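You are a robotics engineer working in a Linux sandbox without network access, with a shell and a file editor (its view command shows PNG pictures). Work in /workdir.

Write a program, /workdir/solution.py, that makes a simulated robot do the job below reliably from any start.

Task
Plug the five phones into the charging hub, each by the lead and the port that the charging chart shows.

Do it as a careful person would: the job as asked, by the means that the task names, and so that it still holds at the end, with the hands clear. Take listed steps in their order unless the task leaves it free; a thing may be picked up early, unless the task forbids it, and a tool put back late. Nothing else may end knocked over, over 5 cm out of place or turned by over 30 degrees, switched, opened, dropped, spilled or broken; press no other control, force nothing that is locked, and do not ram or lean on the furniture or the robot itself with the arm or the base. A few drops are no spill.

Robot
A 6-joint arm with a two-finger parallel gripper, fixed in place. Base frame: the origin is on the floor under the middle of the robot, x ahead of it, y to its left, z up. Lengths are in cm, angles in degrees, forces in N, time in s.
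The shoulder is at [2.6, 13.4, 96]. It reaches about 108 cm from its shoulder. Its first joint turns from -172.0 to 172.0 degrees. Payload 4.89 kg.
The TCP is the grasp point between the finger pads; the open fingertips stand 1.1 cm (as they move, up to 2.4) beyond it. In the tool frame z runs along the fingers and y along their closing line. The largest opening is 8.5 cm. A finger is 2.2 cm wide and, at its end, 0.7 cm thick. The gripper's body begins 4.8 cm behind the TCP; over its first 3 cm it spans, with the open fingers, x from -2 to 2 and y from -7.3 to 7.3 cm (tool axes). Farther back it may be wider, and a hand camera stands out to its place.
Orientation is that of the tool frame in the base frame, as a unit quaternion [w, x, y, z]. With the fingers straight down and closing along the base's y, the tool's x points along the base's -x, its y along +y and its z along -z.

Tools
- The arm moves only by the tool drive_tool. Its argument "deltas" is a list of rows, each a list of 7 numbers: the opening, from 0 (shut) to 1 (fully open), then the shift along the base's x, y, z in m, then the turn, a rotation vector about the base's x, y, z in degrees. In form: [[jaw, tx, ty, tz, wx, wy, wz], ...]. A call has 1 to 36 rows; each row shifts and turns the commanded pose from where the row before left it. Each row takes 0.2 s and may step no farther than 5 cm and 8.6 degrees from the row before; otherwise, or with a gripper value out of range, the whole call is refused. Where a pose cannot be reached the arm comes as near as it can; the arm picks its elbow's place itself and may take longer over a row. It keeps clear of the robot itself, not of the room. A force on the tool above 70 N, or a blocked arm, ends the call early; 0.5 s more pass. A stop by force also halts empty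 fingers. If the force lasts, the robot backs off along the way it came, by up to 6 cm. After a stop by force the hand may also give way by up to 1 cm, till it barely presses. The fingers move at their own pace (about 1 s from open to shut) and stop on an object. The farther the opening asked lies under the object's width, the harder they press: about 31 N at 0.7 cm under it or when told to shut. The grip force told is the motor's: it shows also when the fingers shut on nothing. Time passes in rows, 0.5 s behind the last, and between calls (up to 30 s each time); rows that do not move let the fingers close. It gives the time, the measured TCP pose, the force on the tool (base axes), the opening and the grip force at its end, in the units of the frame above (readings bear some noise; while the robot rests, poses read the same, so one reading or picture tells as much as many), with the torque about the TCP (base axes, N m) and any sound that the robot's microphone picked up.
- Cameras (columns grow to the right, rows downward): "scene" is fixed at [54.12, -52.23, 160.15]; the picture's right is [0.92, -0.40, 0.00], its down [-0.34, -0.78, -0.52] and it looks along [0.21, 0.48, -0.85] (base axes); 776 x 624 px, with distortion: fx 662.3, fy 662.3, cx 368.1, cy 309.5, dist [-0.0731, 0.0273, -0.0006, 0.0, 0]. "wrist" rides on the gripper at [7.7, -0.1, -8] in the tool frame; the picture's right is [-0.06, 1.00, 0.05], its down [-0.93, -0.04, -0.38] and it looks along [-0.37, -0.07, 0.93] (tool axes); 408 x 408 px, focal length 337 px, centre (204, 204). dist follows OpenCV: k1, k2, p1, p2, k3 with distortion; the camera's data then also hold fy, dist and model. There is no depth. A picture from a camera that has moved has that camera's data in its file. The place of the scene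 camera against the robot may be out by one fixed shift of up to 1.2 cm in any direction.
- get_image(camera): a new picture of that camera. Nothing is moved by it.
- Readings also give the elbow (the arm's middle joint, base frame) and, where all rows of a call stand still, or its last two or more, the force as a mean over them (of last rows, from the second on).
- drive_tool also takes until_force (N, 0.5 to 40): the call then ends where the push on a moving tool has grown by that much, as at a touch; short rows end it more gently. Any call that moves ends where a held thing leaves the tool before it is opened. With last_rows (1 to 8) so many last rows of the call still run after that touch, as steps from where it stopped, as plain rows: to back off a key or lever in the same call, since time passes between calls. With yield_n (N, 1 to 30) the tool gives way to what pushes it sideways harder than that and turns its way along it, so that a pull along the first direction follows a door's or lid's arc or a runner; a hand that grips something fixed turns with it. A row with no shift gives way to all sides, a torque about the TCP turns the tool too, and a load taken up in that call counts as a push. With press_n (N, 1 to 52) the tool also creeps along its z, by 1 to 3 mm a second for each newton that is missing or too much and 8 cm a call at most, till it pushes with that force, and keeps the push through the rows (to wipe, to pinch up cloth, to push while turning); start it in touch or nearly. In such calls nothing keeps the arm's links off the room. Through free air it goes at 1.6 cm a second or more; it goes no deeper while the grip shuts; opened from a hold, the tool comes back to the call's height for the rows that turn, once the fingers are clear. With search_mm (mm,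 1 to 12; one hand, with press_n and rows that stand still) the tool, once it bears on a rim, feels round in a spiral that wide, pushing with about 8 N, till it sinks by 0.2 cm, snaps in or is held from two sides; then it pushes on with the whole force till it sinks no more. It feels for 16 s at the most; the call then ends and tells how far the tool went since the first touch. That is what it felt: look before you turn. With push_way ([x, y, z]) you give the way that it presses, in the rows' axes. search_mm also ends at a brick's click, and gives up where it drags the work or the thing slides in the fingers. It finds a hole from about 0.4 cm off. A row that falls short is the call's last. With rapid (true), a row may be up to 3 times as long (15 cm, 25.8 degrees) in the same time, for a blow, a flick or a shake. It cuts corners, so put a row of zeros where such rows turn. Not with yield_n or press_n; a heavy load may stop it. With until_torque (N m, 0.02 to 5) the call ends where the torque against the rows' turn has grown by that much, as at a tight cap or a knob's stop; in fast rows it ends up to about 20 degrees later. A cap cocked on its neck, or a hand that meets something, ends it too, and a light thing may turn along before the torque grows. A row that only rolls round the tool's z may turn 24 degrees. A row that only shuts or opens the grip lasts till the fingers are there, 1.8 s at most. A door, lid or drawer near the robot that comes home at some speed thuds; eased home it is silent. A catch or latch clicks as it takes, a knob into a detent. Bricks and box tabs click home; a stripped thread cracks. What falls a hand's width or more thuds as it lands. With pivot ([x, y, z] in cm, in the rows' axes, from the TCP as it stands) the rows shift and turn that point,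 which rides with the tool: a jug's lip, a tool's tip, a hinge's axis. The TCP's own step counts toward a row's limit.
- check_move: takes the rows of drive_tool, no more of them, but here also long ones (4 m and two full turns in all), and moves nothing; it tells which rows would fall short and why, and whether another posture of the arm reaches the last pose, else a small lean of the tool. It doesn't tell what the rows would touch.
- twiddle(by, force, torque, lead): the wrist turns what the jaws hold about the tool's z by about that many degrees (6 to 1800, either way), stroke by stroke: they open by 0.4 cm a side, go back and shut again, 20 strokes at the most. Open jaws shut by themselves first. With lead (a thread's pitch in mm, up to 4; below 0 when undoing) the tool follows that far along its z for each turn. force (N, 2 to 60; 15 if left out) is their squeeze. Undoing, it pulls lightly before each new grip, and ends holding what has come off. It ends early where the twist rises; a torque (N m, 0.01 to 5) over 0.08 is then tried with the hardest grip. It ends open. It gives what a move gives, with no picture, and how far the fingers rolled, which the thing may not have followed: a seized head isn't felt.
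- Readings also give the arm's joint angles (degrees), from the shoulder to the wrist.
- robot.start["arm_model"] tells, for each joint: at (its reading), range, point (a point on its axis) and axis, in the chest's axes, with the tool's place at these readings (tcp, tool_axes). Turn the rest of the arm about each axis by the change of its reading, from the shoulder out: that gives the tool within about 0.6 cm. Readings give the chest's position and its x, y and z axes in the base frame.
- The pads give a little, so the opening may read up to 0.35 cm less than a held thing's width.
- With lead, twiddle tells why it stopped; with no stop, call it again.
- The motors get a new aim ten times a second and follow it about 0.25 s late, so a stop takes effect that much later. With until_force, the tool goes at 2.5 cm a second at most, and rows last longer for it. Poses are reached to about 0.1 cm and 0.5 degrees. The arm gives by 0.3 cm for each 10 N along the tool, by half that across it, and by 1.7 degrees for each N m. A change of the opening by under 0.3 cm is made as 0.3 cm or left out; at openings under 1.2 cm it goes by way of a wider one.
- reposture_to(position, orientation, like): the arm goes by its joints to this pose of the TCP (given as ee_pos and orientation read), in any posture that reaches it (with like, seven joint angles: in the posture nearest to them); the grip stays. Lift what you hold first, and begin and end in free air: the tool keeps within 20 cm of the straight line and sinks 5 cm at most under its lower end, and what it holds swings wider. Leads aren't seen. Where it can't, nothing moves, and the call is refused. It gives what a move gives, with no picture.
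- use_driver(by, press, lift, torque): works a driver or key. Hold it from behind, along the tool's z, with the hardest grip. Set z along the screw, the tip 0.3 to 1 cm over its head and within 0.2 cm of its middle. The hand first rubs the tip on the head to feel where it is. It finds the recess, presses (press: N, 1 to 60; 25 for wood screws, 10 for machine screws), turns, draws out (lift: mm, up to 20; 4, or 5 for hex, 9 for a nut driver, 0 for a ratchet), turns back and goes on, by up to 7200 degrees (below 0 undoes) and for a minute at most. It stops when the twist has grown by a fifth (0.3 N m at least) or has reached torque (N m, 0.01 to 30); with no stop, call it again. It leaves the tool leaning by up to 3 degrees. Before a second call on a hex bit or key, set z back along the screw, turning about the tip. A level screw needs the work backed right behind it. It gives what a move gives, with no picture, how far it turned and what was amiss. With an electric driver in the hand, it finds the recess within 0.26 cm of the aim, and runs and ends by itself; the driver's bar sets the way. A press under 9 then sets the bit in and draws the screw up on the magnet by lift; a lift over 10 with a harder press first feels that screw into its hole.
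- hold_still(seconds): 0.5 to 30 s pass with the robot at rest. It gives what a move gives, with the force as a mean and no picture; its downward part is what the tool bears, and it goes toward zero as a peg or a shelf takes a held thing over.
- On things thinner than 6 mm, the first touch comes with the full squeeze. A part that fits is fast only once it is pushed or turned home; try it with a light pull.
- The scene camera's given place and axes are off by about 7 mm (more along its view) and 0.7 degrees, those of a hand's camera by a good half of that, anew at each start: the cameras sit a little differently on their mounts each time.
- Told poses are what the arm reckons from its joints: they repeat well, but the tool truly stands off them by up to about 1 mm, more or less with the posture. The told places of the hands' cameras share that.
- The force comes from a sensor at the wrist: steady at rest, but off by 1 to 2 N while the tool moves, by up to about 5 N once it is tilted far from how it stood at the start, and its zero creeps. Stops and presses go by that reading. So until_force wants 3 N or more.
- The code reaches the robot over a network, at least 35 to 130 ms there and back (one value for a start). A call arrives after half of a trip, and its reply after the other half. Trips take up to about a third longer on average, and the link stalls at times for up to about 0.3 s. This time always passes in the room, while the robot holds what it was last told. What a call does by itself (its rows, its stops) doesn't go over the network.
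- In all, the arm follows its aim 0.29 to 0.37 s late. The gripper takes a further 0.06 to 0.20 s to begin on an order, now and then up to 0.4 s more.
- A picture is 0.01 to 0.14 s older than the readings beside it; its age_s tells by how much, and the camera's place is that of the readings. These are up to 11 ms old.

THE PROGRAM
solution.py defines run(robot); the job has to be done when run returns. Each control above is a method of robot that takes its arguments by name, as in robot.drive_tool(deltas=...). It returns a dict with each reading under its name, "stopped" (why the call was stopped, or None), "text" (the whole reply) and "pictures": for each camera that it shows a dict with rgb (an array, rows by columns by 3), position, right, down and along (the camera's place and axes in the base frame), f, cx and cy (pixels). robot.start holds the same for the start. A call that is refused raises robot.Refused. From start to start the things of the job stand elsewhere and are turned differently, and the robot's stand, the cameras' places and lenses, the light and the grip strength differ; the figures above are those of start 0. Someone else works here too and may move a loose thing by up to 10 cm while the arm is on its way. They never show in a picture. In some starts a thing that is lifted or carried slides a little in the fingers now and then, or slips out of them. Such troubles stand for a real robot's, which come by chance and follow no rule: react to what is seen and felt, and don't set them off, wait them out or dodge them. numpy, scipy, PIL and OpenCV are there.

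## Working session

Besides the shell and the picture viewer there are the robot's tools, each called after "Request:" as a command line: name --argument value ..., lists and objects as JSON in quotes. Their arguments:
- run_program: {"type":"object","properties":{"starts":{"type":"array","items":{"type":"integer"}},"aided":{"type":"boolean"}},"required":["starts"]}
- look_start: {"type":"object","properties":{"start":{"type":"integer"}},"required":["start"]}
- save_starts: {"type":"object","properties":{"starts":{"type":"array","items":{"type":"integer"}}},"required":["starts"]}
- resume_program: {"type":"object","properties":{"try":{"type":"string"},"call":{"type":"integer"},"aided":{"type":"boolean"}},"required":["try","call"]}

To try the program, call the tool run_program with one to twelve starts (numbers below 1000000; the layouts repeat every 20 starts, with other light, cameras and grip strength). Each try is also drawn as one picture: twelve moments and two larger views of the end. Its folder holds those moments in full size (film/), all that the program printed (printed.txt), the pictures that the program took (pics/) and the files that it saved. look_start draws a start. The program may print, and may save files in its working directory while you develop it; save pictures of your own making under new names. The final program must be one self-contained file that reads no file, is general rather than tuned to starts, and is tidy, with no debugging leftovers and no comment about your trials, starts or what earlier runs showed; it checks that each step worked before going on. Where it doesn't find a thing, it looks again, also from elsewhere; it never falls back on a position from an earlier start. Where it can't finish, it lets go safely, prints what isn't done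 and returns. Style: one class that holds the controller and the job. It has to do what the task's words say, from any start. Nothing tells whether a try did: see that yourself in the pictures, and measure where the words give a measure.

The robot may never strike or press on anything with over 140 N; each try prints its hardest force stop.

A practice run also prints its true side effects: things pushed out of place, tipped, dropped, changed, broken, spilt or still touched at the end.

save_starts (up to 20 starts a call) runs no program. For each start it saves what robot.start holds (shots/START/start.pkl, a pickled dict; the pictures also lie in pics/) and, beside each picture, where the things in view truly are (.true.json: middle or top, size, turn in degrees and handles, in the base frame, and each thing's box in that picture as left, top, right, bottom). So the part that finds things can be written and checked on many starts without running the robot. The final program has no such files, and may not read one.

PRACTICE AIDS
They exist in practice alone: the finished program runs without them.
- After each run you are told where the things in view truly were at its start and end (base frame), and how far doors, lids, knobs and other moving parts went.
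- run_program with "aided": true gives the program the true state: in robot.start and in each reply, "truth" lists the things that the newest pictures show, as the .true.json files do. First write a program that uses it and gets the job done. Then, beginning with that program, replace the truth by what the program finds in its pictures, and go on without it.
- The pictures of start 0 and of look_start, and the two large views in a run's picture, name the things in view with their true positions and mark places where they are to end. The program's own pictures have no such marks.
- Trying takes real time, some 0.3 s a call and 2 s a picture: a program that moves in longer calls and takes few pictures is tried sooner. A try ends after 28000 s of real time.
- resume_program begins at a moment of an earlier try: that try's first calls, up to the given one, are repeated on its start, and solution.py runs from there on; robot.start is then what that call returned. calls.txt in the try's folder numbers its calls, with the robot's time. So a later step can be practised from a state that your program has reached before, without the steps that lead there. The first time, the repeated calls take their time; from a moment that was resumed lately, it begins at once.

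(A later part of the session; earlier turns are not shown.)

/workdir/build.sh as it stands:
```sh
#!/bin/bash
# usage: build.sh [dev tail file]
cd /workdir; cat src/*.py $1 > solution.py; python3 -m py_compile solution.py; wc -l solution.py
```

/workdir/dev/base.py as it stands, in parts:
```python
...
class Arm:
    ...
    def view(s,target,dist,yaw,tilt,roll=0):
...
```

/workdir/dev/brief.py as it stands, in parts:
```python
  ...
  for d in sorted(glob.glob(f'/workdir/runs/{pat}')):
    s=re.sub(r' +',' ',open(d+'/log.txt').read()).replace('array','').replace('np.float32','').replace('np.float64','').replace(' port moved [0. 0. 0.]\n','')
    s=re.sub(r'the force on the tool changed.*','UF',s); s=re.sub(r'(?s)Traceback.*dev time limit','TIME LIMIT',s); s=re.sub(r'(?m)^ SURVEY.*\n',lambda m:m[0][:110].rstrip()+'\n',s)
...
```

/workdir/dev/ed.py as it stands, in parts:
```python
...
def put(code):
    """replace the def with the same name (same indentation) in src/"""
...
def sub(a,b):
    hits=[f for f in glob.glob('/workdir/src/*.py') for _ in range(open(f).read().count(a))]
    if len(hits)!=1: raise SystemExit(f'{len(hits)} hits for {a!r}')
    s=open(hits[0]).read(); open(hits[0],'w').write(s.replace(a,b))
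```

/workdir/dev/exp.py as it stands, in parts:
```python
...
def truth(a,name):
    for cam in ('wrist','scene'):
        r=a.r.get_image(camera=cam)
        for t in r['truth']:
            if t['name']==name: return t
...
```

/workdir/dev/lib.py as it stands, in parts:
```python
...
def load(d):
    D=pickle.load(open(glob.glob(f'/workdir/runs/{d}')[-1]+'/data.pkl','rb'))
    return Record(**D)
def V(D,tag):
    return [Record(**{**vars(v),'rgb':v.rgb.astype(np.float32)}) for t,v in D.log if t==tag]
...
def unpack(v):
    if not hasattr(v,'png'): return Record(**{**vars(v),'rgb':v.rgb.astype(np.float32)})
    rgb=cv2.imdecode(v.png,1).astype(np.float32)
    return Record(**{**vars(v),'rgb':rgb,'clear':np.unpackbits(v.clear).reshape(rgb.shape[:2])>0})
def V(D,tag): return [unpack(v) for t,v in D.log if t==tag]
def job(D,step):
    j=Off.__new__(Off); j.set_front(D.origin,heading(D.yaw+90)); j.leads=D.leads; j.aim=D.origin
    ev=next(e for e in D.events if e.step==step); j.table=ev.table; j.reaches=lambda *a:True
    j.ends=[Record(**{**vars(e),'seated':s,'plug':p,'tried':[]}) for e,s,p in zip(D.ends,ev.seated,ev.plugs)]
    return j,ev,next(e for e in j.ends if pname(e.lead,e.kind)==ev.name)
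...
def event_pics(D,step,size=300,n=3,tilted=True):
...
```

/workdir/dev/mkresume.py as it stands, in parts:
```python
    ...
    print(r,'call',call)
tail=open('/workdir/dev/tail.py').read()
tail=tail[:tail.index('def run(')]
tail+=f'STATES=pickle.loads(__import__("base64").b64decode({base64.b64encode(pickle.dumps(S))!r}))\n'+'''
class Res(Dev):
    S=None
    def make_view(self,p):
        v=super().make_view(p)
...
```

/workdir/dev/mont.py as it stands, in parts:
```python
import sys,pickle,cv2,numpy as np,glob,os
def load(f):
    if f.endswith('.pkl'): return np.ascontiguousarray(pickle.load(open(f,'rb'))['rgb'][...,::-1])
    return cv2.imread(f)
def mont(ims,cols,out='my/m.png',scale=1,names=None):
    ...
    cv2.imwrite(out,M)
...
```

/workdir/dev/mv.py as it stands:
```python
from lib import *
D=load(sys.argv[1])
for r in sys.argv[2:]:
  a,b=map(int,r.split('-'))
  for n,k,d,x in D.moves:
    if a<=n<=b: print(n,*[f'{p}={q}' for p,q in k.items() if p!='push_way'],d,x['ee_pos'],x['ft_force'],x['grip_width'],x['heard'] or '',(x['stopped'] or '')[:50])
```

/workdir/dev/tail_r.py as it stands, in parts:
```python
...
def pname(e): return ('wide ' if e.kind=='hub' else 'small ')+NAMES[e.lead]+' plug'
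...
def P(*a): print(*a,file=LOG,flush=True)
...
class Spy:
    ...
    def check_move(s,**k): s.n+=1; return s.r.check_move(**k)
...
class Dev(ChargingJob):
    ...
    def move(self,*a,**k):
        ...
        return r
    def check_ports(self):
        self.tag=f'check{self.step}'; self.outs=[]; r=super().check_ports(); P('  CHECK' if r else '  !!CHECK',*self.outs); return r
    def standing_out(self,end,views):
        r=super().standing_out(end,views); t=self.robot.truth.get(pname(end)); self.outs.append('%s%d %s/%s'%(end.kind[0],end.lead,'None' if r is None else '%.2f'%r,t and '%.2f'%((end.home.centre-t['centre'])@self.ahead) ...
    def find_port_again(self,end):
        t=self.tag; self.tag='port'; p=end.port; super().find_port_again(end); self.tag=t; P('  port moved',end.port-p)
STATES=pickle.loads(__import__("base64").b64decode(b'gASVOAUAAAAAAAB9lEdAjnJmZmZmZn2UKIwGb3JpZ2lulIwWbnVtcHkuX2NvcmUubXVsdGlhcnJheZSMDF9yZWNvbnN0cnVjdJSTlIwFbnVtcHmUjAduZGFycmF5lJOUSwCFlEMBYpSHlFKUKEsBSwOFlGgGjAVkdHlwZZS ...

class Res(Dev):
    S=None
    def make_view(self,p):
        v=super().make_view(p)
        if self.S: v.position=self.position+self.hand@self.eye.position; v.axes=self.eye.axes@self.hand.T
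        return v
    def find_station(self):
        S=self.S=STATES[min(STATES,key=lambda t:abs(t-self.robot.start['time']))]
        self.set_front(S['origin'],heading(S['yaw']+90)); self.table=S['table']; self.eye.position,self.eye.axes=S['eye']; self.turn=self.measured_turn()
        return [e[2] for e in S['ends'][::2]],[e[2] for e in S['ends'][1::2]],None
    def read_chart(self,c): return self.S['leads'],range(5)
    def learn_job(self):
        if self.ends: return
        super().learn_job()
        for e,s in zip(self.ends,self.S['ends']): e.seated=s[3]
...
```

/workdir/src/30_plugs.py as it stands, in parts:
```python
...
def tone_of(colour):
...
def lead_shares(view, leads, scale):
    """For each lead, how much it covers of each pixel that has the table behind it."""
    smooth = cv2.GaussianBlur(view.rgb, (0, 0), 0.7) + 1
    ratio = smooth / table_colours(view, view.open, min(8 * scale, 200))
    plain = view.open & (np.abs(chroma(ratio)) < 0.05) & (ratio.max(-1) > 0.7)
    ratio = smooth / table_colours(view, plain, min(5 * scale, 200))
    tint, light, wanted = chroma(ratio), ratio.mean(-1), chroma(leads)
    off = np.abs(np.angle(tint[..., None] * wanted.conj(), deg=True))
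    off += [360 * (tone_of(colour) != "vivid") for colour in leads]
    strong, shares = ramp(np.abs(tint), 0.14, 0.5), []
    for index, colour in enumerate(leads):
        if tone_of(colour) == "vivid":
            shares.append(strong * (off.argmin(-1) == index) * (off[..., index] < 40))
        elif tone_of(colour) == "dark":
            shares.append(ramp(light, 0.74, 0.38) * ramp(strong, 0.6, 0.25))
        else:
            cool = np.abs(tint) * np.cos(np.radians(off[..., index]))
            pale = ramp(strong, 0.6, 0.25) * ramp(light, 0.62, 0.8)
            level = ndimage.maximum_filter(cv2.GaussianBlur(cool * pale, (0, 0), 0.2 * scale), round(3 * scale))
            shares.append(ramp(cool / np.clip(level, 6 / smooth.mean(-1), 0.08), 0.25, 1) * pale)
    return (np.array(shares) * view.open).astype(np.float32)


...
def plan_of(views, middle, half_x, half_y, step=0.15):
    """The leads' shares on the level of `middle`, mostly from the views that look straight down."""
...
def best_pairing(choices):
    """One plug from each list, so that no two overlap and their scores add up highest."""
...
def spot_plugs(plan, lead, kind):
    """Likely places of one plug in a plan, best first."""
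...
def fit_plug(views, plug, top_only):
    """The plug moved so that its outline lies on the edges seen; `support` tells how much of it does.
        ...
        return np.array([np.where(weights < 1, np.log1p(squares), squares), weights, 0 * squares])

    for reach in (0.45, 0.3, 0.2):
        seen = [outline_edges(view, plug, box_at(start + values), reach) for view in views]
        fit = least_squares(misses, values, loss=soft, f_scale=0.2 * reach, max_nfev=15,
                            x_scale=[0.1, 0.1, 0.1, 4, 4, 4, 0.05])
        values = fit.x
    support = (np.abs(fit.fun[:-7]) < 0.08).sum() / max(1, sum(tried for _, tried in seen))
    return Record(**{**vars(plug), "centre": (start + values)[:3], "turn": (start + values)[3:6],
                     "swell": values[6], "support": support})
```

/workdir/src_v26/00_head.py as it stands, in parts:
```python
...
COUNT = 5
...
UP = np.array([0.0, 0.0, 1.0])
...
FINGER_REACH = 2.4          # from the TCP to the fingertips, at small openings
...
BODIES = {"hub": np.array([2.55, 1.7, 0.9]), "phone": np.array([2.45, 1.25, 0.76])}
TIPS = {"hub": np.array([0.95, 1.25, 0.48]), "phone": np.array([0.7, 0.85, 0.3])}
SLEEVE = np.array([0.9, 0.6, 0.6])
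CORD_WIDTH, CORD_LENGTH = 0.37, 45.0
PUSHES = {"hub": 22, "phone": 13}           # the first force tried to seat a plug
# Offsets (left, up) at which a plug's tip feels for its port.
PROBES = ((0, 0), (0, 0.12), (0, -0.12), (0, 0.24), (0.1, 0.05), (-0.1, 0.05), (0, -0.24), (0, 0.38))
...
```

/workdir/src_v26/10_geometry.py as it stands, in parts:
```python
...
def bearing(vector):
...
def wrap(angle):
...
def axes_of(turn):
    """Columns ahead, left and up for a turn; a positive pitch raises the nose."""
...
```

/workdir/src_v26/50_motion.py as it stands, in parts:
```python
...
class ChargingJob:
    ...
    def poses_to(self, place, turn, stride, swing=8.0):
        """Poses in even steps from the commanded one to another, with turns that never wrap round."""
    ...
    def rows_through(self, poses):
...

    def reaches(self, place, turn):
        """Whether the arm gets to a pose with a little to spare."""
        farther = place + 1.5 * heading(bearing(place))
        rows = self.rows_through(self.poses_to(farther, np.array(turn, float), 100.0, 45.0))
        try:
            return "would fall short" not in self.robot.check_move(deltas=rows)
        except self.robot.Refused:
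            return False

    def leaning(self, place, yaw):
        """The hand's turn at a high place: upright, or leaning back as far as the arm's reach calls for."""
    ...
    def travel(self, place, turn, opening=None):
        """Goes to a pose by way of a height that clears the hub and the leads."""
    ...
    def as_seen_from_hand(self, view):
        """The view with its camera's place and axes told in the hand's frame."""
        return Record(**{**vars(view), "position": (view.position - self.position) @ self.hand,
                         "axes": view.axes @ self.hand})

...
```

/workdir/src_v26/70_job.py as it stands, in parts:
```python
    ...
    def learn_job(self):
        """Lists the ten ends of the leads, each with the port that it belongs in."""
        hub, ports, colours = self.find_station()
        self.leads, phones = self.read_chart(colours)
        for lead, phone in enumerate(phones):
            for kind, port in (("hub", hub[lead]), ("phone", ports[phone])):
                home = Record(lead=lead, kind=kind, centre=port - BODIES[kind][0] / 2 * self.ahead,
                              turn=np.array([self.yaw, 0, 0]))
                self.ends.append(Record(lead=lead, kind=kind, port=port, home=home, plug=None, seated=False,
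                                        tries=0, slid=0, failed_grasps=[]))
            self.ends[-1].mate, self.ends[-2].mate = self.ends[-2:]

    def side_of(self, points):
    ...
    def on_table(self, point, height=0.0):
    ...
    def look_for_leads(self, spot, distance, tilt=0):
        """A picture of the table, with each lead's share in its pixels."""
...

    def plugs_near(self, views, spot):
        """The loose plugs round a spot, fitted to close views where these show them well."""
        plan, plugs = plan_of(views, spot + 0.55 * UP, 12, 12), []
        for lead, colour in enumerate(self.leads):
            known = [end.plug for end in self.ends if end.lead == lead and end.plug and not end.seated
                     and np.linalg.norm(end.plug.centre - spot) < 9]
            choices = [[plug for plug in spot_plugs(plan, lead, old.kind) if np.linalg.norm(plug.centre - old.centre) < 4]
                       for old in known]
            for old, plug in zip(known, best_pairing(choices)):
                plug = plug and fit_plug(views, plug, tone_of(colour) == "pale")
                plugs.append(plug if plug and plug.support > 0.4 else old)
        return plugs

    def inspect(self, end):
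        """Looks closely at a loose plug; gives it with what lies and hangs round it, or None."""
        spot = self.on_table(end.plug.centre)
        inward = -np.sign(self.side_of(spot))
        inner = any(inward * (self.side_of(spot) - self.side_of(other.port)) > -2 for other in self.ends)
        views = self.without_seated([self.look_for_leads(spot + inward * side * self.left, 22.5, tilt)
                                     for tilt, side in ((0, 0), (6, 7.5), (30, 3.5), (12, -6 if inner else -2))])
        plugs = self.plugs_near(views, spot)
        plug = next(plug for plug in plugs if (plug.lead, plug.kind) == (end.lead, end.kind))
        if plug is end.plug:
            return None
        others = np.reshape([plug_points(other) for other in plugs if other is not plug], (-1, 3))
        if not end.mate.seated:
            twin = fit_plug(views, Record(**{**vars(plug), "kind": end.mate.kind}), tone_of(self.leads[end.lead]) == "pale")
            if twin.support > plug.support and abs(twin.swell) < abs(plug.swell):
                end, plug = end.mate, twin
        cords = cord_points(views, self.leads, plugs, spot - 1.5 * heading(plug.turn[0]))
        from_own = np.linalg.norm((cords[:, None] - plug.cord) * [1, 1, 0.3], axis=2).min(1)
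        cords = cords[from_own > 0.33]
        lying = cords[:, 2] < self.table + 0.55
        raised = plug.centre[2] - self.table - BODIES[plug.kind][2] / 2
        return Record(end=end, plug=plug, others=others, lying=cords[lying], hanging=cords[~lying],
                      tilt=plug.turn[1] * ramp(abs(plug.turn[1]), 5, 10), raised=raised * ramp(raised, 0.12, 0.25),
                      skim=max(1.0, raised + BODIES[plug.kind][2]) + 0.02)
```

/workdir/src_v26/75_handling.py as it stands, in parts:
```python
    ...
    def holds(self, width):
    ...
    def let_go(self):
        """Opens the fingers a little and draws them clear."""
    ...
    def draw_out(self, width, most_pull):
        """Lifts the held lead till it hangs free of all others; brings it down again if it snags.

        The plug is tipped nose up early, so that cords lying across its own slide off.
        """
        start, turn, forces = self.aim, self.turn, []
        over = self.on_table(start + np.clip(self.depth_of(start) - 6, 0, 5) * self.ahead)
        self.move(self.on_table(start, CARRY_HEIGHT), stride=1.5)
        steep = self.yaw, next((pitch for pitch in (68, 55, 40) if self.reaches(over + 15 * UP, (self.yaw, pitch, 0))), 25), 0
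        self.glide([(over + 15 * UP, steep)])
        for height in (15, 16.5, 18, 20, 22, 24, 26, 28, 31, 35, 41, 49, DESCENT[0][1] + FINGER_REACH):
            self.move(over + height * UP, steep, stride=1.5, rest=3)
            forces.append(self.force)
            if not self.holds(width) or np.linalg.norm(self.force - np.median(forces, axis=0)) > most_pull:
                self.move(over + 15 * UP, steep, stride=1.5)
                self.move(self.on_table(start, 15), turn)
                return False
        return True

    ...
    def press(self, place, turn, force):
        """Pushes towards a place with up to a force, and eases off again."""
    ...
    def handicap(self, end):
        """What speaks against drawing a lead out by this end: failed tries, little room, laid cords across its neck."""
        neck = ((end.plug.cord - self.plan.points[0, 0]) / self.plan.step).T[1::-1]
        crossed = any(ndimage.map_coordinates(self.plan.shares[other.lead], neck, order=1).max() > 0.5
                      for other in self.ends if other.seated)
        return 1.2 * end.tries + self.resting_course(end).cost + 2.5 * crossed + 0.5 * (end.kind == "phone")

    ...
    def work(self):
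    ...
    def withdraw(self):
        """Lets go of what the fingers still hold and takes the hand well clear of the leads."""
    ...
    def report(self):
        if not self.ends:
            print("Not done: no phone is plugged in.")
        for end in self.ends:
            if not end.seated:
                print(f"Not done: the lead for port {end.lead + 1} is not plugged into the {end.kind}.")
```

```bash
cd /workdir && cat dev/ed.py && cat src/10_geometry.py src/60_setup.py
```

```text
import re,glob
def put(code):
    """replace the def with the same name (same indentation) in src/"""
    code=code.strip('\n')+'\n'
    ind,name=re.match(r'(?: *@\w+\n)?( *)def (\w+)',code).groups()
    for f in sorted(glob.glob('/workdir/src/*.py')):
        s=open(f).read()
        m=re.search(rf'^(?:{ind}@\w+\n)?{ind}def {name}\(.*?\n(?=\n*(?:^ {{0,{len(ind)}}}\S|\Z))',s,re.S|re.M)
        if m: open(f,'w').write(s[:m.start()]+code+s[m.end():]); return
    raise SystemExit('not found '+name)
def drop(name,ind=''):
    for f in sorted(glob.glob('/workdir/src/*.py')):
        s=open(f).read()
        m=re.search(rf'\n+^(?:{ind}@\w+\n)?{ind}def {name}\(.*?\n(?=\n*(?:^ {{0,{len(ind)}}}\S|\Z))',s,re.S|re.M)
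        if m: open(f,'w').write(s[:m.start()]+'\n'+s[m.end():]); return
    raise SystemExit('not found '+name)
def sub(a,b):
    hits=[f for f in glob.glob('/workdir/src/*.py') for _ in range(open(f).read().count(a))]
    if len(hits)!=1: raise SystemExit(f'{len(hits)} hits for {a!r}')
    s=open(hits[0]).read(); open(hits[0],'w').write(s.replace(a,b))


# ---------------------------------------------------------------- geometry

def heading(yaw):
    return np.stack([np.cos(np.radians(yaw)), np.sin(np.radians(yaw)), np.zeros(np.shape(yaw))], -1)


def bearing(vector):
    return float(np.degrees(np.arctan2(vector[1], vector[0])))


def wrap(angle):
    return (angle + 180.0) % 360.0 - 180.0


def axes_of(turn):
    """Columns ahead, left and up for a turn; a positive pitch raises the nose."""
    return Rotation.from_euler("ZXY", [turn[0], turn[2], -turn[1]], degrees=True).as_matrix()


def turn_of(axes):
    yaw, roll, dip = Rotation.from_matrix(axes).as_euler("ZXY", degrees=True)
    return np.array([yaw, -dip, roll])


def steps(half, step):
    return np.arange(-round(half / step), round(half / step) + 1) * step


def lattice(origin, along, us, across, vs):
    """Points of a plane, with `us` along the columns and `vs` down the rows."""
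    return origin + us[None, :, None] * along + vs[:, None, None] * across


def project(view, points):
    local = (np.asarray(points) - view.position) @ view.axes.T
    return local[..., :2] / np.maximum(local[..., 2:], 0.5) * view.focal + view.centre


def ray(view, pixels):
    flat = (np.asarray(pixels, float) - view.centre) / view.focal
    way = np.concatenate([flat, np.ones(flat.shape[:-1] + (1,))], -1) @ view.axes
    return way / np.linalg.norm(way, axis=-1, keepdims=True)


def on_level(view, pixels, height):
    way = ray(view, pixels)
    return view.position + way * (height - view.position[2]) / np.minimum(way[..., 2:], -1e-3)


def triangulate(sightings):
    """The point nearest to the rays of (view, pixel) pairs, and its largest miss."""
    across = [np.eye(3) - np.outer(ray(v, px), ray(v, px)) for v, px in sightings]
    places = [view.position for view, _ in sightings]
    point = np.linalg.lstsq(sum(across), sum(a @ p for a, p in zip(across, places)), rcond=None)[0]
    return point, max(np.linalg.norm(a @ (point - p)) for a, p in zip(across, places))


def sample(view, points, image=None):
    """An image of the view (its colours if left out) at a 2-D array of points."""
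    pixels = project(view, points).astype(np.float32)
    return cv2.remap(view.rgb if image is None else image, pixels[..., 0], pixels[..., 1],
                     cv2.INTER_LINEAR, borderMode=cv2.BORDER_REPLICATE)


def in_sight(view, points):
    pixels = np.rint(project(view, points)).astype(int)
    rows, columns = view.clear.shape
    return view.clear[np.clip(pixels[..., 1], 0, rows - 1), np.clip(pixels[..., 0], 0, columns - 1)]


def remounted(view, error):
    """The view with its camera shifted and turned by six numbers in its own axes."""
    return Record(**{**vars(view), "position": view.position + error[:3] @ view.axes,
                     "axes": Rotation.from_rotvec(error[3:]).as_matrix() @ view.axes})


def vertex(before, at, after):
    """Offset of the top of a parabola through three equally spaced values."""
    return np.clip(0.5 * (before - after) / np.minimum(before - 2 * at + after, -1e-9), -1, 1)


def disc(radius):
    return cv2.getStructuringElement(cv2.MORPH_ELLIPSE, (2 * int(radius) + 1,) * 2)


def peaks(scores, least, apart):
    """Rows and columns of the local maxima over `least`."""
    return np.argwhere((scores > least) & (scores >= ndimage.maximum_filter(scores, apart)))


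def chroma(rgb):
    """A colour's hue and saturation as a complex number, of length 0 to 1."""
    rgb = np.asarray(rgb, np.float32)
    red, green, blue = rgb[..., 0], rgb[..., 1], rgb[..., 2]
    return (red - (green + blue) / 2 + 0.866j * (green - blue)) / np.maximum(rgb.max(-1), 1e-3)

    # ------------------------------------------------------------ learning the station

    def set_front(self, origin, along):
        """Fixes the line of the ports' faces by a point on it and its direction."""
        self.yaw = wrap(2 * bearing(along) - 180) / 2
        self.origin, self.ahead, self.left = origin, heading(self.yaw), heading(self.yaw + 90)
        self.table = origin[2] - PORT_HEIGHT

    def find_row(self):
        """Finds the row of phones from above; gives the middles of those that stand out."""
        height, views = max(self.aim[2], 105.0), []
        for pitch, yaw in ((25, 0), (20, -20), (20, 20), (5, 0)):
            for side, pan in ((-15, -25), (-15, 5), (0, -15), (12, -15), (12, 10)):
                self.move((52, side, height), (yaw + pan, pitch, 0), FULL_OPENING, rest=2)
                views.append(self.look())
            row = phone_row(rough_phones(views))
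            if row:
                self.set_front(row.middles.mean(0), row.along)
                self.origin = self.origin - self.ahead * row.length / 2
                return row.middles
        raise RuntimeError("the phones were not found")

    def scan_row(self, right, left, distance, tilt):
        """Overlapping pictures of the row's front."""
        sides = np.linspace(right, left, int((left - right) / 6.5) + 2)
        if (self.aim - self.origin) @ self.left > sides.mean():
            sides = sides[::-1]
        return [self.look_at(self.origin + side * self.left, distance, tilt, lean=20) for side in sides]

    def orbit(self, point):
        """Pictures of one point of the row from many sides."""
        return [self.look_at(point, distance, tilt, yaw, roll, lean=22) for distance, tilt, yaw, roll in (
            (19, 65, 0, 0), (20, 55, 30, 0), (20, 42, 20, -20), (20, 55, 0, -25), (20, 38, 0, 0),
            (20, 55, 0, 25), (20, 42, -20, 20), (20, 55, -30, 0), (17, 50, 0, 0))]

    def calibrate(self, views, hub, ports):
        """Learns from many views of the ports how the hand camera really sits, and corrects all by it."""
        sightings = [sight_port(views, "hub", port, self.left, 1.0)[0] for port in hub]
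        sightings += [sight_port(views, "phone", port, self.left, 0.4)[0] for port in ports]
        error, places, misfit = fit_mount(sightings, [*hub, *ports])
        if misfit > 0.6 or np.linalg.norm(error[:3]) > 2:
            return views, None, ports
        self.mount_error = self.mount_error + error
        self.eye = remounted(self.eye, error)
        self.set_front(places[:COUNT].mean(0), places[0] - places[COUNT - 1])
        return [remounted(view, error) for view in views], places[:COUNT], places[COUNT:]

    def find_station(self):
        """The hub's ports from 1 to 5, the phones' ports, and the phones' colours."""
        known, views = self.find_row(), []
        for distance, tilt, beyond in ((21, 55, 3), (19, 64, 8), (23, 48, 8)):
            sides = self.side_of(known)
            scan = self.scan_row(sides.min() - beyond, sides.max() + beyond, distance, tilt)
            hub = even_row(find_ports(scan, "hub", self.origin, self.left, 50, 3.5), self.left)
            if hub is not None:
                views, hub, _ = self.calibrate(views + scan + self.orbit(hub.mean(0)), hub, [])
            if hub is None:
                continue
            ports = [port for port in find_ports(views, "phone", self.origin, self.left, 55, 1.2)
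                     if np.linalg.norm(hub - port, axis=1).min() > 4.5 and abs(port[2] - self.origin[2]) < 0.8
                     and abs((port - self.origin) @ self.ahead) < 2.2]
            if len(ports) >= COUNT:
                views, hub, ports = self.calibrate(views, hub, ports[:COUNT])
                if hub is not None:
                    return hub, ports, [self.phone_colour(views, port) for port in ports]
            known = np.vstack([known, *ports])
        raise RuntimeError("the ports of the hub and the phones were not all found")

    def phone_colour(self, views, port):
        """The colour of the phone round a port, against that of the table before it."""
        face = lattice(port, self.left, np.r_[-2.5:-0.9:0.2, 1.0:2.6:0.2], UP, steps(0.2, 0.1))
        table = lattice(port - PORT_HEIGHT * UP - 5 * self.ahead, self.left, steps(6, 0.5), self.ahead, steps(2, 0.5))
        view = max(views, key=lambda v: in_sight(v, face).mean() * in_sight(v, table).mean()
                   - 0.01 * abs((v.position - port) @ self.left))
        return np.median(sample(view, face), axis=(0, 1)) / np.median(sample(view, table), axis=(0, 1))

    def read_chart(self, phone_colours):
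        """For each port of the hub, the colour of its lead and the index of its phone."""
        for side, distance, tilt in ((0, 44, 62), (0, 52, 70), (8, 46, 55), (-8, 46, 55), (16, 52, 62), (-16, 52, 62)):
            middle = self.origin + 25 * self.ahead + side * self.left + 7 * UP
            rows = chart_rows(self.look_at(middle, distance, tilt, lean=20), middle, self.left)
            if rows:
                phones, difference = pair_colours([phone for _, phone in rows], phone_colours)
                if difference < 0.7:
                    return [lead for lead, _ in rows], phones
        raise RuntimeError("the charging chart could not be read")
```

```bash
cd /workdir && cat > /tmp/e.py <<'E'
import sys; sys.path.insert(0,'/workdir/dev')
from ed import *
sub("np.clip(level, 6 / smooth.mean(-1), 0.08)","np.clip(level, FAINTEST_TINT / smooth.mean(-1), 0.08)")
sub('''    """For each lead, how much it covers of each pixel that has the table behind it."""
''','''    """For each lead, how much it covers of each pixel that has the table behind it.

    A pale lead differs from the table only by a tint that fades in strong light, so that is scaled locally.
    """
''')
sub("CORD_WIDTH, CORD_LENGTH = 0.37, 45.0\n","CORD_WIDTH, CORD_LENGTH = 0.37, 45.0\nFAINTEST_TINT = 6           # in grey levels, for a pale lead to stand out from a picture's grain\n")
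put('''
    def reaches(self, place, turn):
        """Whether the arm gets to a pose with a little to spare, both outwards and inwards."""
        spare = 1.5 * heading(bearing(place))
        poses = [*self.poses_to(place + spare, np.array(turn, float), 100.0, 45.0), np.r_[place - spare, turn]]
        try:
            return "would fall short" not in self.robot.check_move(deltas=self.rows_through(poses))
        except self.robot.Refused:
            return False
''')
put('''
    def plugs_near(self, views, spot):
        """The loose plugs round a spot, fitted to close views where these show them well."""
        plan, plugs = plan_of(views, spot + 0.55 * UP, 12, 12), []
        for lead in range(COUNT):
            known = [end.plug for end in self.ends if end.lead == lead and end.plug and not end.seated
                     and np.linalg.norm(end.plug.centre - spot) < 9]
            choices = [[plug for plug in spot_plugs(plan, lead, old.kind) if np.linalg.norm(plug.centre - old.centre) < 4]
                       for old in known]
            for old, plug in zip(known, best_pairing(choices)):
                plug = plug and self.fitted(views, plug)
                plugs.append(plug if plug and plug.support > 0.4 else old)
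        return plugs
''')
sub('''    def plugs_near(self''','''    def fitted(self, views, plug):
        """A plug fitted to close views; a pale one also from farther back, for its metal tip looks like its body."""
        if tone_of(self.leads[plug.lead]) != "pale":
            return fit_plug(views, plug, top_only=False)
        behind = changed(plug, centre=plug.centre - TIPS[plug.kind][0] * heading(plug.turn[0]))
        return max((fit_plug(views, start, top_only=True) for start in (plug, behind)), key=lambda fit: fit.support)

    def plugs_near(self''')
sub('''fit_plug(views, Record(**{**vars(plug), "kind": end.mate.kind}), tone_of(self.leads[end.lead]) == "pale")''','''self.fitted(views, changed(plug, kind=end.mate.kind))''')
sub('''def heading(yaw):''','''def changed(record, **fields):
    return Record(**{**vars(record), **fields})


def heading(yaw):''')
sub('''    return Record(**{**vars(view), "position": view.position + error[:3] @ view.axes,
                     "axes": Rotation.from_rotvec(error[3:]).as_matrix() @ view.axes})''','''    return changed(view, position=view.position + error[:3] @ view.axes,
                   axes=Rotation.from_rotvec(error[3:]).as_matrix() @ view.axes)''')
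sub('''    return Record(**{**vars(plug), "centre": (start + values)[:3], "turn": (start + values)[3:6],
                     "swell": values[6], "support": support})''','''    return changed(plug, centre=(start + values)[:3], turn=(start + values)[3:6], swell=values[6], support=support)''')
sub('''        return Record(**{**vars(view), "position": (view.position - self.position) @ self.hand,
                         "axes": view.axes @ self.hand})''','''        return changed(view, position=(view.position - self.position) @ self.hand, axes=view.axes @ self.hand)''')
sub("def standing_out(","def sighted(")
put('''
    def sighted(self, end, views, spot):
        """The end's plug as the views show it near a spot in front of its port, or None."""
        def in_line(plug):
            return np.linalg.norm(np.cross(spot - plug.centre, self.ahead)) < 1 and abs(wrap(plug.turn[0] - self.yaw)) < 25

        views = [view for view in views if abs(self.side_of(view.position) - self.side_of(spot)) < 9]
        guesses = [end.home] + spot_plugs(plan_of(views, spot, 7, 4), end.lead, end.kind)
        plug = max((self.fitted(views, guess) for guess in guesses if in_line(guess)), key=lambda fit: fit.support, default=None)
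        return plug if plug and plug.support > 0.35 and in_line(plug) else None

    def tipped_out(self, end):
        """The end's plug if it has come down on the table in a phone that leans on its stand, else None."""
        spot = self.on_table(end.home.centre - 11 * self.ahead, 0.9)
        plug = self.sighted(end, [self.look_for_leads(spot + side * self.left, 23) for side in (-6, 0, 6)], spot)
        return plug if plug and end.kind == "phone" and plug.turn[1] > 8 else None
''')
put('''
    def press_in(self, end):
        """Takes hold of a plug that sits in its port and pushes it home, and with it a phone that has slid out."""
        (_, width, height), (out, _, sunk) = BODIES[end.kind], (end.home.centre - end.plug.centre) @ axes_of(end.home.turn)
        level = end.home.centre - out * self.ahead
        centre, slope = (end.plug.centre, np.degrees(np.arctan2(sunk, out + 1.2))) if sunk > 2 else (level, 0)
        pitch = next((pitch for pitch in (0, 7) if self.reaches(end.home.centre + 2 * UP, (self.yaw, pitch, 0))), 15)
        turn, sloped = (self.yaw, pitch, 0), (self.yaw, pitch + slope, 0)
        to_tcp = [-0.3, 0, FINGER_REACH - height / 2 + 0.01 * slope]
        place = centre + axes_of(sloped) @ to_tcp
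        self.travel(place + 3 * axes_of(sloped)[:, 2], sloped, width + 0.7)
        if self.move(place, stride=0.3, until_force=4):
            self.move(opening=0)
            if self.holds(width) and self.move(level + axes_of(turn) @ to_tcp, turn, stride=0.3):
                self.press(self.aim + (out + 1.3) * self.ahead, turn, PUSHES[end.kind] + 4)
        self.let_go()
''')
put('''
    def check_ports(self):
        """Looks at each plug that was seated and mends what it can; tells whether nothing was amiss."""
        seated = [end for end in self.ends if end.seated]
        sides = self.side_of(np.array([end.port for end in self.ends]))
        stops = [side for side in np.linspace(sides.min() - 3.5, sides.max() + 3.5, 10)
                 if any(abs(side - self.side_of(end.port)) < 7.5 for end in seated)]
        views = [self.look_for_leads(self.on_table(self.origin - 3 * self.ahead + side * self.left), 25) for side in stops]
        for end in seated:
            end.plug = self.sighted(end, views, end.home.centre - 2 * self.ahead) or self.tipped_out(end)
        outs = [end.plug and (end.home.centre - end.plug.centre) @ self.ahead for end in seated]
        popped, self.popped = self.popped, False
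        allowed = min(0.25, max(outs, default=0)) if popped and None not in outs else 0.25
        for end, out in zip(seated, outs):
            end.checked = out is not None and out < allowed
            if out is None and popped:
                end.seated = False
                self.find_port_again(end)
            elif out is not None and out >= allowed:
                self.press_in(end)
        return not popped and all(end.checked for end in seated)
''')
sub("tries=0, slid=0,","checked=False, tries=0, slid=0,")
sub('''is not plugged into the {end.kind}.")
''','''is not plugged into the {end.kind}.")
            elif not end.checked:
                print(f"Not sure: the lead for port {end.lead + 1} snapped into the {end.kind}, but was not seen in place.")
''')
sub('''        """What speaks against drawing a lead out by this end: failed tries, little room, laid cords across its neck."""
''','''        """What speaks against beginning a lead by this end.

        That is failed tries, little room, laid cords across its neck, and a loose phone for the cord to tug at later.
        """
''')
sub('''2.5 * crossed + 0.5 * (end.kind == "phone")''','''2.5 * crossed + 2 * (end.kind == "phone")''')
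sub('''            self.move(over + height * UP, steep, stride=1.5, rest=3)
            forces.append(self.force)
            if not self.holds(width) or np.linalg.norm(self.force - np.median(forces, axis=0)) > most_pull:
                self.move(over + 15 * UP, steep, stride=1.5)''','''            risen = self.move(over + height * UP, stride=1.5, rest=3)
            forces.append(self.force)
            if not (risen and self.holds(width)) or np.linalg.norm(self.force - np.median(forces, axis=0)) > most_pull:
                self.move(over + 15 * UP, stride=1.5)''')
E
python3 /tmp/e.py && python3 - <<'E'
s=open('/workdir/dev/tail.py').read()
s=s.replace("""    def standing_out(self,end,views):
        r=super().standing_out(end,views);""","""    def press_in(self,end): P('  !!PRESS_IN',pname(end),end.plug.centre,end.plug.turn); super().press_in(end)
    def sighted(self,end,views,spot):
        p=super().sighted(end,views,spot); r=p and (end.home.centre-p.centre)@self.ahead;""").replace("@self.ahead))); return r","@self.ahead))); return p")
open('/workdir/dev/tail.py','w').write(s)
E
cat > dev/b1.py <<'E'
def body(j):
    for e in j.ends: e.seated=True
    j.work(); j.withdraw(); j.report()
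E
grep -n "vars(" src/*.py; python3 dev/t11.py 6 015 023 | sed 's/np.float64//g'; python3 dev/mkresume.py dev/b1.py 026_start4017:11 && ./build.sh dev/tail_r.py
```

```text
src/10_geometry.py:6:    return Record(**{**vars(record), **fields})
6.0 54 rms [0.12 0.05 0.1  0.78] max [0.3  0.11 0.44 3.63] sup [0.61 0.83 0.93]
023_start3003 62 wide grey plug [(False, (4.6))]
88
026_start4017 call 802
1568 solution.py
```

Request:
resume_program --try "026_start4017" --call 839 --aided true

```text
start 4017: the program crashed; ended at 1024 s after 0 calls; force stops 0; side effects: none; picture: runs/035_start4017/film.png
truly, at the start (base frame, cm): red lead middle [66.9, -1.0, 73.9]; wide red plug middle [78.0, 1.9, 74.2], turned -121.0 degrees; small red plug middle [79.9, -4.3, 74.1], turned -69.0 degrees; green lead middle [72.5, 6.5, 74.1]; wide green plug middle [78.2, 15.4, 74.2], turned -74.0 degrees; small green plug middle [86.9, 12.1, 74.1], turned -66.0 degrees; grey lead middle [60.6, -21.9, 73.9]; wide grey plug middle [66.4, -10.4, 74.2], turned -2.0 degrees; small grey plug middle [70.2, -16.6, 74.3], turned -86.0 degrees; black lead middle [72.2, -15.5, 74.0]; wide black plug middle [82.1, -6.7, 74.2], turned -63.0 degrees; small black plug middle [85.0, -12.6, 74.1], turned -63.0 degrees; orange lead middle [70.3, 32.3, 73.9]; wide orange plug middle [80.7, 25.3, 74.2], turned -148.0 degrees; charger middle [68.7, -42.9, 74.6], turned -127.0 degrees
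truly, at the end (base frame, cm): red lead middle [77.8, 3.1, 75.5]; wide red plug middle [89.0, 14.2, 77.9], turned -87.0 degrees; small red plug middle [89.6, -6.6, 78.3], turned -89.0 degrees; green lead middle [77.9, 19.6, 75.6]; wide green plug middle [89.1, 10.7, 77.9], turned -88.0 degrees; grey lead middle [81.1, -9.7, 75.4]; wide grey plug middle [89.3, 7.2, 77.9], turned -87.0 degrees; small grey plug middle [90.3, -24.9, 78.4], turned -89.0 degrees; black lead middle [78.5, 11.6, 75.4]; wide black plug middle [89.4, 3.7, 77.9], turned -87.0 degrees; orange lead middle [73.7, -6.7, 74.6]; wide orange plug middle [89.6, 0.2, 77.8], turned -88.0 degrees; small orange plug middle [81.1, -16.2, 74.7], turned -87.0 degrees; purple phone middle [99.0, -6.2, 78.3], turned -88.0 degrees; white phone middle [90.1, -15.8, 77.5], turned -87.0 degrees; yellow phone middle [97.8, 21.5, 78.3], turned -88.0 degrees
Traceback (most recent call last):
  File "solution.py", line 1562, in run
    j=Res(Spy(robot))
  File "solution.py", line 671, in __init__
    self.eye = self.as_seen_from_hand(self.make_view(robot.start["pictures"]["wrist"]))
                                                     ~~~~~~~~~~~~~~~~~~~~~~~^^^^^^^^^
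KeyError: 'wrist'
```

Request:
resume_program --try "026_start4017" --call 845 --aided true

```text
start 4017: the program ran to its end; ended at 1139 s after 248 calls; force stops 0; side effects: none; picture: runs/036_start4017/film.png
truly, at the start (base frame, cm): red lead middle [66.9, -1.0, 73.9]; wide red plug middle [78.0, 1.9, 74.2], turned -121.0 degrees; small red plug middle [79.9, -4.3, 74.1], turned -69.0 degrees; green lead middle [72.5, 6.5, 74.1]; wide green plug middle [78.2, 15.4, 74.2], turned -74.0 degrees; small green plug middle [86.9, 12.1, 74.1], turned -66.0 degrees; grey lead middle [60.6, -21.9, 73.9]; wide grey plug middle [66.4, -10.4, 74.2], turned -2.0 degrees; small grey plug middle [70.2, -16.6, 74.3], turned -86.0 degrees; black lead middle [72.2, -15.5, 74.0]; wide black plug middle [82.1, -6.7, 74.2], turned -63.0 degrees; small black plug middle [85.0, -12.6, 74.1], turned -63.0 degrees; orange lead middle [70.3, 32.3, 73.9]; wide orange plug middle [80.7, 25.3, 74.2], turned -148.0 degrees; charger middle [68.7, -42.9, 74.6], turned -127.0 degrees
truly, at the end (base frame, cm): red lead middle [77.8, 3.1, 75.5]; wide red plug middle [89.0, 14.2, 77.9], turned -87.0 degrees; small red plug middle [89.6, -6.6, 78.3], turned -89.0 degrees; green lead middle [77.9, 19.6, 75.6]; wide green plug middle [89.1, 10.7, 77.9], turned -88.0 degrees; small green plug middle [88.0, 30.3, 78.3], turned -89.0 degrees; grey lead middle [81.1, -9.7, 75.4]; wide grey plug middle [89.3, 7.2, 77.9], turned -87.0 degrees; small grey plug middle [90.3, -24.9, 78.4], turned -89.0 degrees; black lead middle [78.5, 11.6, 75.4]; wide black plug middle [89.4, 3.7, 77.9], turned -87.0 degrees; small black plug middle [88.4, 21.1, 78.3], turned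 -88.0 degrees; orange lead middle [73.7, -6.7, 74.6]; wide orange plug middle [89.6, 0.2, 77.8], turned -88.0 degrees; small orange plug middle [81.1, -16.2, 74.7], turned -87.0 degrees; white phone middle [90.1, -15.8, 77.5], turned -87.0 degrees
Not sure: the lead for port 5 snapped into the phone, but was not seen in place.
```

```bash
cd /workdir && cat runs/036_start4017/log.txt | cut -c1-220; cat > /tmp/a.py <<'E'
import sys; sys.path.insert(0,'/workdir/dev')
import lib
from lib import *
D=load('023_start3003'); j,ev,end=job(D,62)
for e,m in zip(j.ends,[j.ends[k^1] for k in range(10)]): e.mate=m
f=lib.fit_plug
def g(views,p,top_only):
    r=f(views,p,top_only); print(p.lead,p.kind,p.centre,'->',r.centre,r.turn,'%.2f %.2f'%(r.support,r.swell)); return r
lib.fit_plug=g
j.q=V(D,'close62'); print({k:t['centre'] for k,t in j.q[0].truth.items() if 'grey p' in k}); j.inspect(end)
mont(event_pics(D,62,n=0),2)
E
python3 /tmp/a.py
```

```text
t 1026.5 origin [90.5   7.35 77.91] yaw 2.56 sides [7, -14, 3, 23, 0, -32, -3, 14, -7, -23]
  !!CHECK h0 -0.04/-0.08 p0 0.01/0.11 h1 -0.04/-0.03 p1 0.02/0.08 h2 -0.06/-0.07 p2 0.13/0.24 h3 -0.06/-0.01 p3 0.04/0.08 h4 -0.02/-0.05 p4 None/9.03 p4 8.93/9.03
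  !!CHECK h0 -0.02/-0.08 p0 0.01/0.11 h1 -0.03/-0.03 p1 0.02/0.08 h2 -0.03/-0.07 p2 -0.12/0.24 h3 -0.02/-0.01 p3 0.03/0.08 h4 -0.02/-0.05 p4 None/9.03 p4 8.90/9.03
  MOVE False 176 [86.33, 34.81, 90.19] [0.0, -0.9, -0.2] None 
  !!CHECK h0 -0.05/-0.08 p0 0.02/0.11 h1 -0.03/-0.03 p1 0.04/0.08 h2 -0.05/-0.07 p2 -0.06/0.24 h3 -0.01/-0.01 p3 0.04/0.08 h4 -0.01/-0.05 p4 None/9.03 p4 8.91/9.03
  !!CHECK h0 -0.04/-0.08 p0 0.03/0.11 h1 -0.04/-0.03 p1 0.02/0.08 h2 -0.03/-0.07 p2 -0.06/0.24 h3 -0.03/-0.01 p3 0.03/0.08 h4 -0.04/-0.05 p4 None/9.03 p4 8.89/9.03
{'wide grey plug': [69.4, -20.4, 73.2], 'small grey plug': [68.2, -18.6, 72.8]}
2 hub [ 69.76 -20.68  72.9 ] -> [ 69.41 -20.43  73.1 ] [-92.98   3.01 -31.75] 0.58 -0.03
2 hub [ 69.64 -19.73  72.9 ] -> [ 69.39 -19.92  73.77] [-91.39   0.2   -6.94] 0.77 -0.40
2 phone [ 68.11 -18.73  72.9 ] -> [ 68.17 -18.72  72.7 ] [-96.85   0.37  -1.52] 0.92 -0.01
2 phone [ 68.2  -18.03  72.9 ] -> [ 68.25 -18.25  72.7 ] [-96.92   0.12   0.93] 0.57 -0.02
2 phone [ 69.39 -19.92  73.77] -> [ 69.36 -20.1   73.64] [-91.04  -0.94  -8.25] 0.82 -0.17
2 phone [ 69.41 -19.22  73.77] -> [ 69.46 -19.24  73.47] [-98.94  15.45  -3.07] 0.61 -0.19
```

```bash
cd /workdir && cat > /tmp/e.py <<'E'
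import sys; sys.path.insert(0,'/workdir/dev')
from ed import *
sub('''        return max((fit_plug(views, start, top_only=True) for start in (plug, behind)), key=lambda fit: fit.support)''','''        fits = [fit_plug(views, start, top_only=True) for start in (plug, behind)]
        return max(fits, key=lambda fit: fit.support - 2 * abs(fit.swell))''')
E
python3 /tmp/e.py; cat > /tmp/a.py <<'E'
import sys; sys.path.insert(0,'/workdir/dev')
from lib import *
D0=load('026_start4017'); j,ev,_=job(D0,111); D=load('036_start4017'); vs=[unpack(v) for t,v in D.log]; end=j.ends[9]
s=j.sighted
def f(*a): p=s(*a); print(p.centre-j.table*UP,p.turn,p.support); return p
j.sighted=f
for k in range(4): j.q=vs[13*k+10:13*k+13]; j.tipped_out(end)
E
python3 /tmp/a.py
```

```text
[ 81.2  -16.16   1.  ] [ 3.33 -0.64  2.01] 0.8275862068965517
[ 81.22 -16.13   0.93] [ 3.4  -0.65  1.35] 0.8189655172413793
[ 81.21 -16.15   0.96] [ 2.83 -0.74  1.69] 0.8205128205128205
[ 81.23 -16.13   1.03] [3.17 0.12 1.59] 0.8461538461538461
```

```bash
cd /workdir && cat > /tmp/e.py <<'E'
import sys; sys.path.insert(0,'/workdir/dev')
from ed import *
sub('''plug.turn[1] > 8 else None''','''plug.centre[2] > self.table + 0.7 else None''')
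E
python3 /tmp/e.py; ./build.sh dev/tail_r.py
```

```text
1569 solution.py
```

Request:
resume_program --try "026_start4017" --call 845 --aided true

```text
start 4017: the program ran to its end; ended at 1141 s after 195 calls; force stops 0; side effects: none; picture: runs/037_start4017/film.png
truly, at the start (base frame, cm): red lead middle [66.9, -1.0, 73.9]; wide red plug middle [78.0, 1.9, 74.2], turned -121.0 degrees; small red plug middle [79.9, -4.3, 74.1], turned -69.0 degrees; green lead middle [72.5, 6.5, 74.1]; wide green plug middle [78.2, 15.4, 74.2], turned -74.0 degrees; small green plug middle [86.9, 12.1, 74.1], turned -66.0 degrees; grey lead middle [60.6, -21.9, 73.9]; wide grey plug middle [66.4, -10.4, 74.2], turned -2.0 degrees; small grey plug middle [70.2, -16.6, 74.3], turned -86.0 degrees; black lead middle [72.2, -15.5, 74.0]; wide black plug middle [82.1, -6.7, 74.2], turned -63.0 degrees; small black plug middle [85.0, -12.6, 74.1], turned -63.0 degrees; orange lead middle [70.3, 32.3, 73.9]; wide orange plug middle [80.7, 25.3, 74.2], turned -148.0 degrees; charger middle [68.7, -42.9, 74.6], turned -127.0 degrees
truly, at the end (base frame, cm): red lead middle [77.8, 3.1, 75.5]; wide red plug middle [89.0, 14.2, 77.9], turned -87.0 degrees; small red plug middle [89.6, -6.6, 78.3], turned -89.0 degrees; green lead middle [77.9, 19.6, 75.6]; wide green plug middle [89.1, 10.7, 77.9], turned -88.0 degrees; small green plug middle [88.0, 30.3, 78.3], turned -89.0 degrees; grey lead middle [81.1, -9.7, 75.4]; wide grey plug middle [89.3, 7.2, 77.9], turned -87.0 degrees; small grey plug middle [90.3, -24.9, 78.3], turned -90.0 degrees; black lead middle [78.5, 11.6, 75.4]; wide black plug middle [89.4, 3.7, 77.9], turned -87.0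 degrees; small black plug middle [88.4, 21.1, 78.3], turned -88.0 degrees; orange lead middle [77.7, -8.2, 75.5]; wide orange plug middle [89.6, 0.2, 77.9], turned -87.0 degrees; small orange plug middle [89.9, -15.7, 78.4], turned -88.0 degrees; yellow phone middle [97.8, 21.5, 78.3], turned -88.0 degrees
truly, parts that move: blue mailer left inner wall turns from 90 (shut) to 0 (open) degrees: -0 at the start, -0 to -0 on the way, -0 at the end; blue mailer left wall top turns from 90 (shut) to 0 (open) degrees: -0 at the start, -0 to -0 on the way, -0 at the end
```

```bash
cd /workdir && cat runs/037_start4017/log.txt | cut -c1-220
```

```text
t 1026.5 origin [90.5   7.35 77.91] yaw 2.56 sides [7, -14, 3, 23, 0, -32, -3, 14, -7, -23]
  !!PRESS_IN small orange plug [ 81.21 -16.12  74.69] [ 3.17 -0.45  2.  ]
  MOVE False 67 [80.59, -16.04, 78.28] [-0.6, -0.8, -0.6] None row 6: the held thing left the tool; the commanded pose is now t
  !!CHECK h0 -0.03/-0.08 p0 0.03/0.11 h1 -0.03/-0.03 p1 0.01/0.08 h2 -0.04/-0.07 p2 0.06/0.24 h3 -0.05/-0.01 p3 0.01/0.08 h4 -0.05/-0.05 p4 None/9.03 p4 8.91/9.03
  !!PRESS_IN small orange plug [ 81.29 -16.02  74.7 ] [ 3.51 -0.59  1.61]
  MOVE False 139 [89.81, -15.67, 80.66] [-3.5, -2.9, 2.3] None row 12: the force on the tool changed by as much as was asked; t
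  !!CHECK h0 -0.03/-0.08 p0 -0.03/0.11 h1 -0.08/-0.03 p1 0.08/0.08 h2 -0.07/-0.07 p2 -0.08/0.24 h3 -0.02/-0.01 p3 0.04/0.08 h4 -0.04/-0.05 p4 None/8.92 p4 8.83/8.92
  CHECK h0 -0.03/-0.08 p0 0.02/0.11 h1 -0.03/-0.03 p1 -0.00/0.08 h2 -0.09/-0.07 p2 -0.04/0.24 h3 -0.07/-0.01 p3 0.05/0.08 h4 -0.04/-0.05 p4 0.05/0.21
```

```bash
cd /workdir && python3 dev/mv.py 037_start4017 62-71 132-143 | cut -c1-170
```

```text
63 [-4.53 -6.85 -3.18] [79.32, -16.04, 85.09] [0.3, 0.0, 0.4] 1.92  
64 [ 0.   0.  -5.6] [79.28, -16.04, 79.45] [-0.3, 0.2, 0.1] 1.92  
65 until_force=4 [ 1.    0.04 -2.83] [80.25, -16.09, 76.62] [0.5, -0.3, 0.4] 1.92  
66 [0. 0. 0.] [80.25, -16.1, 76.62] [0.4, -0.6, 0.2] 1.33  
67 [0.72 0.07 3.8 ] [80.59, -16.04, 78.28] [-0.6, -0.8, -0.6] 0.0  stopped in row 6: the held thing left the tool; th
68 [0. 0. 0.] [80.61, -16.0, 78.25] [-0.6, -1.3, -0.7] 1.29  
69 [-0.    0.01  2.  ] [80.64, -16.02, 80.28] [-0.5, 0.1, -0.3] 1.29  
70 [0.   0.   4.83] [80.54, -15.98, 85.1] [-0.3, -0.4, -0.7] 1.29  
133 [-4.46 -6.75 -3.18] [79.34, -16.0, 85.21] [-0.2, -0.5, 0.1] 2.0  
134 [ 0.    0.   -5.59] [79.35, -15.98, 79.52] [-0.3, -0.5, -0.2] 1.96  
135 until_force=4 [ 1.    0.04 -2.83] [80.28, -16.01, 76.67] [-0.5, 0.3, 1.1] 1.96  
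136 [0. 0. 0.] [80.28, -16.02, 76.67] [-0.6, -0.5, 1.1] 1.33  
137 [ 0.73 -0.03  3.8 ] [81.1, -16.01, 80.48] [0.1, -0.7, -0.2] 1.33  
138 until_force=17 [7.14 0.32 0.  ] [88.27, -15.72, 80.64] [-3.9, -1.7, 5.5] 1.33  
139 until_force=17 [2.98 0.13 0.  ] [89.81, -15.67, 80.66] [-3.5, -2.9, 2.3] 1.33  stopped in row 12: the force on the tool changed b
140 [0. 0. 0.] [89.81, -15.67, 80.66] [-0.5, -0.8, -0.3] 1.92  
141 [-0.  0.  2.] [89.83, -15.58, 82.45] [-0.1, 0.0, -0.6] 1.92  
142 [0.   0.   2.45] [89.81, -15.55, 84.93] [0.0, -0.6, -0.9] 1.92  
```

```bash
cd /workdir && ./build.sh && python3 - <<'E'
import re,ast
s=open('solution.py').read()
names=[n.name for n in ast.walk(ast.parse(s)) if isinstance(n,ast.FunctionDef)]+re.findall(r'(?m)^([A-Z_]+)\b',s)
print([n for n in names if len(re.findall(r'\b'+n+r'\b',s))<2])
L=[len(l) for l in s.splitlines()]; print(max(L),sum(l>120 for l in L),sum(l>125 for l in L))
E
python3 -m pyflakes solution.py 2>&1 | head -3; ./build.sh dev/tail.py
```

```text
1446 solution.py
['__init__']
132 21 9
python3.13: No module named pyflakes
1550 solution.py
```

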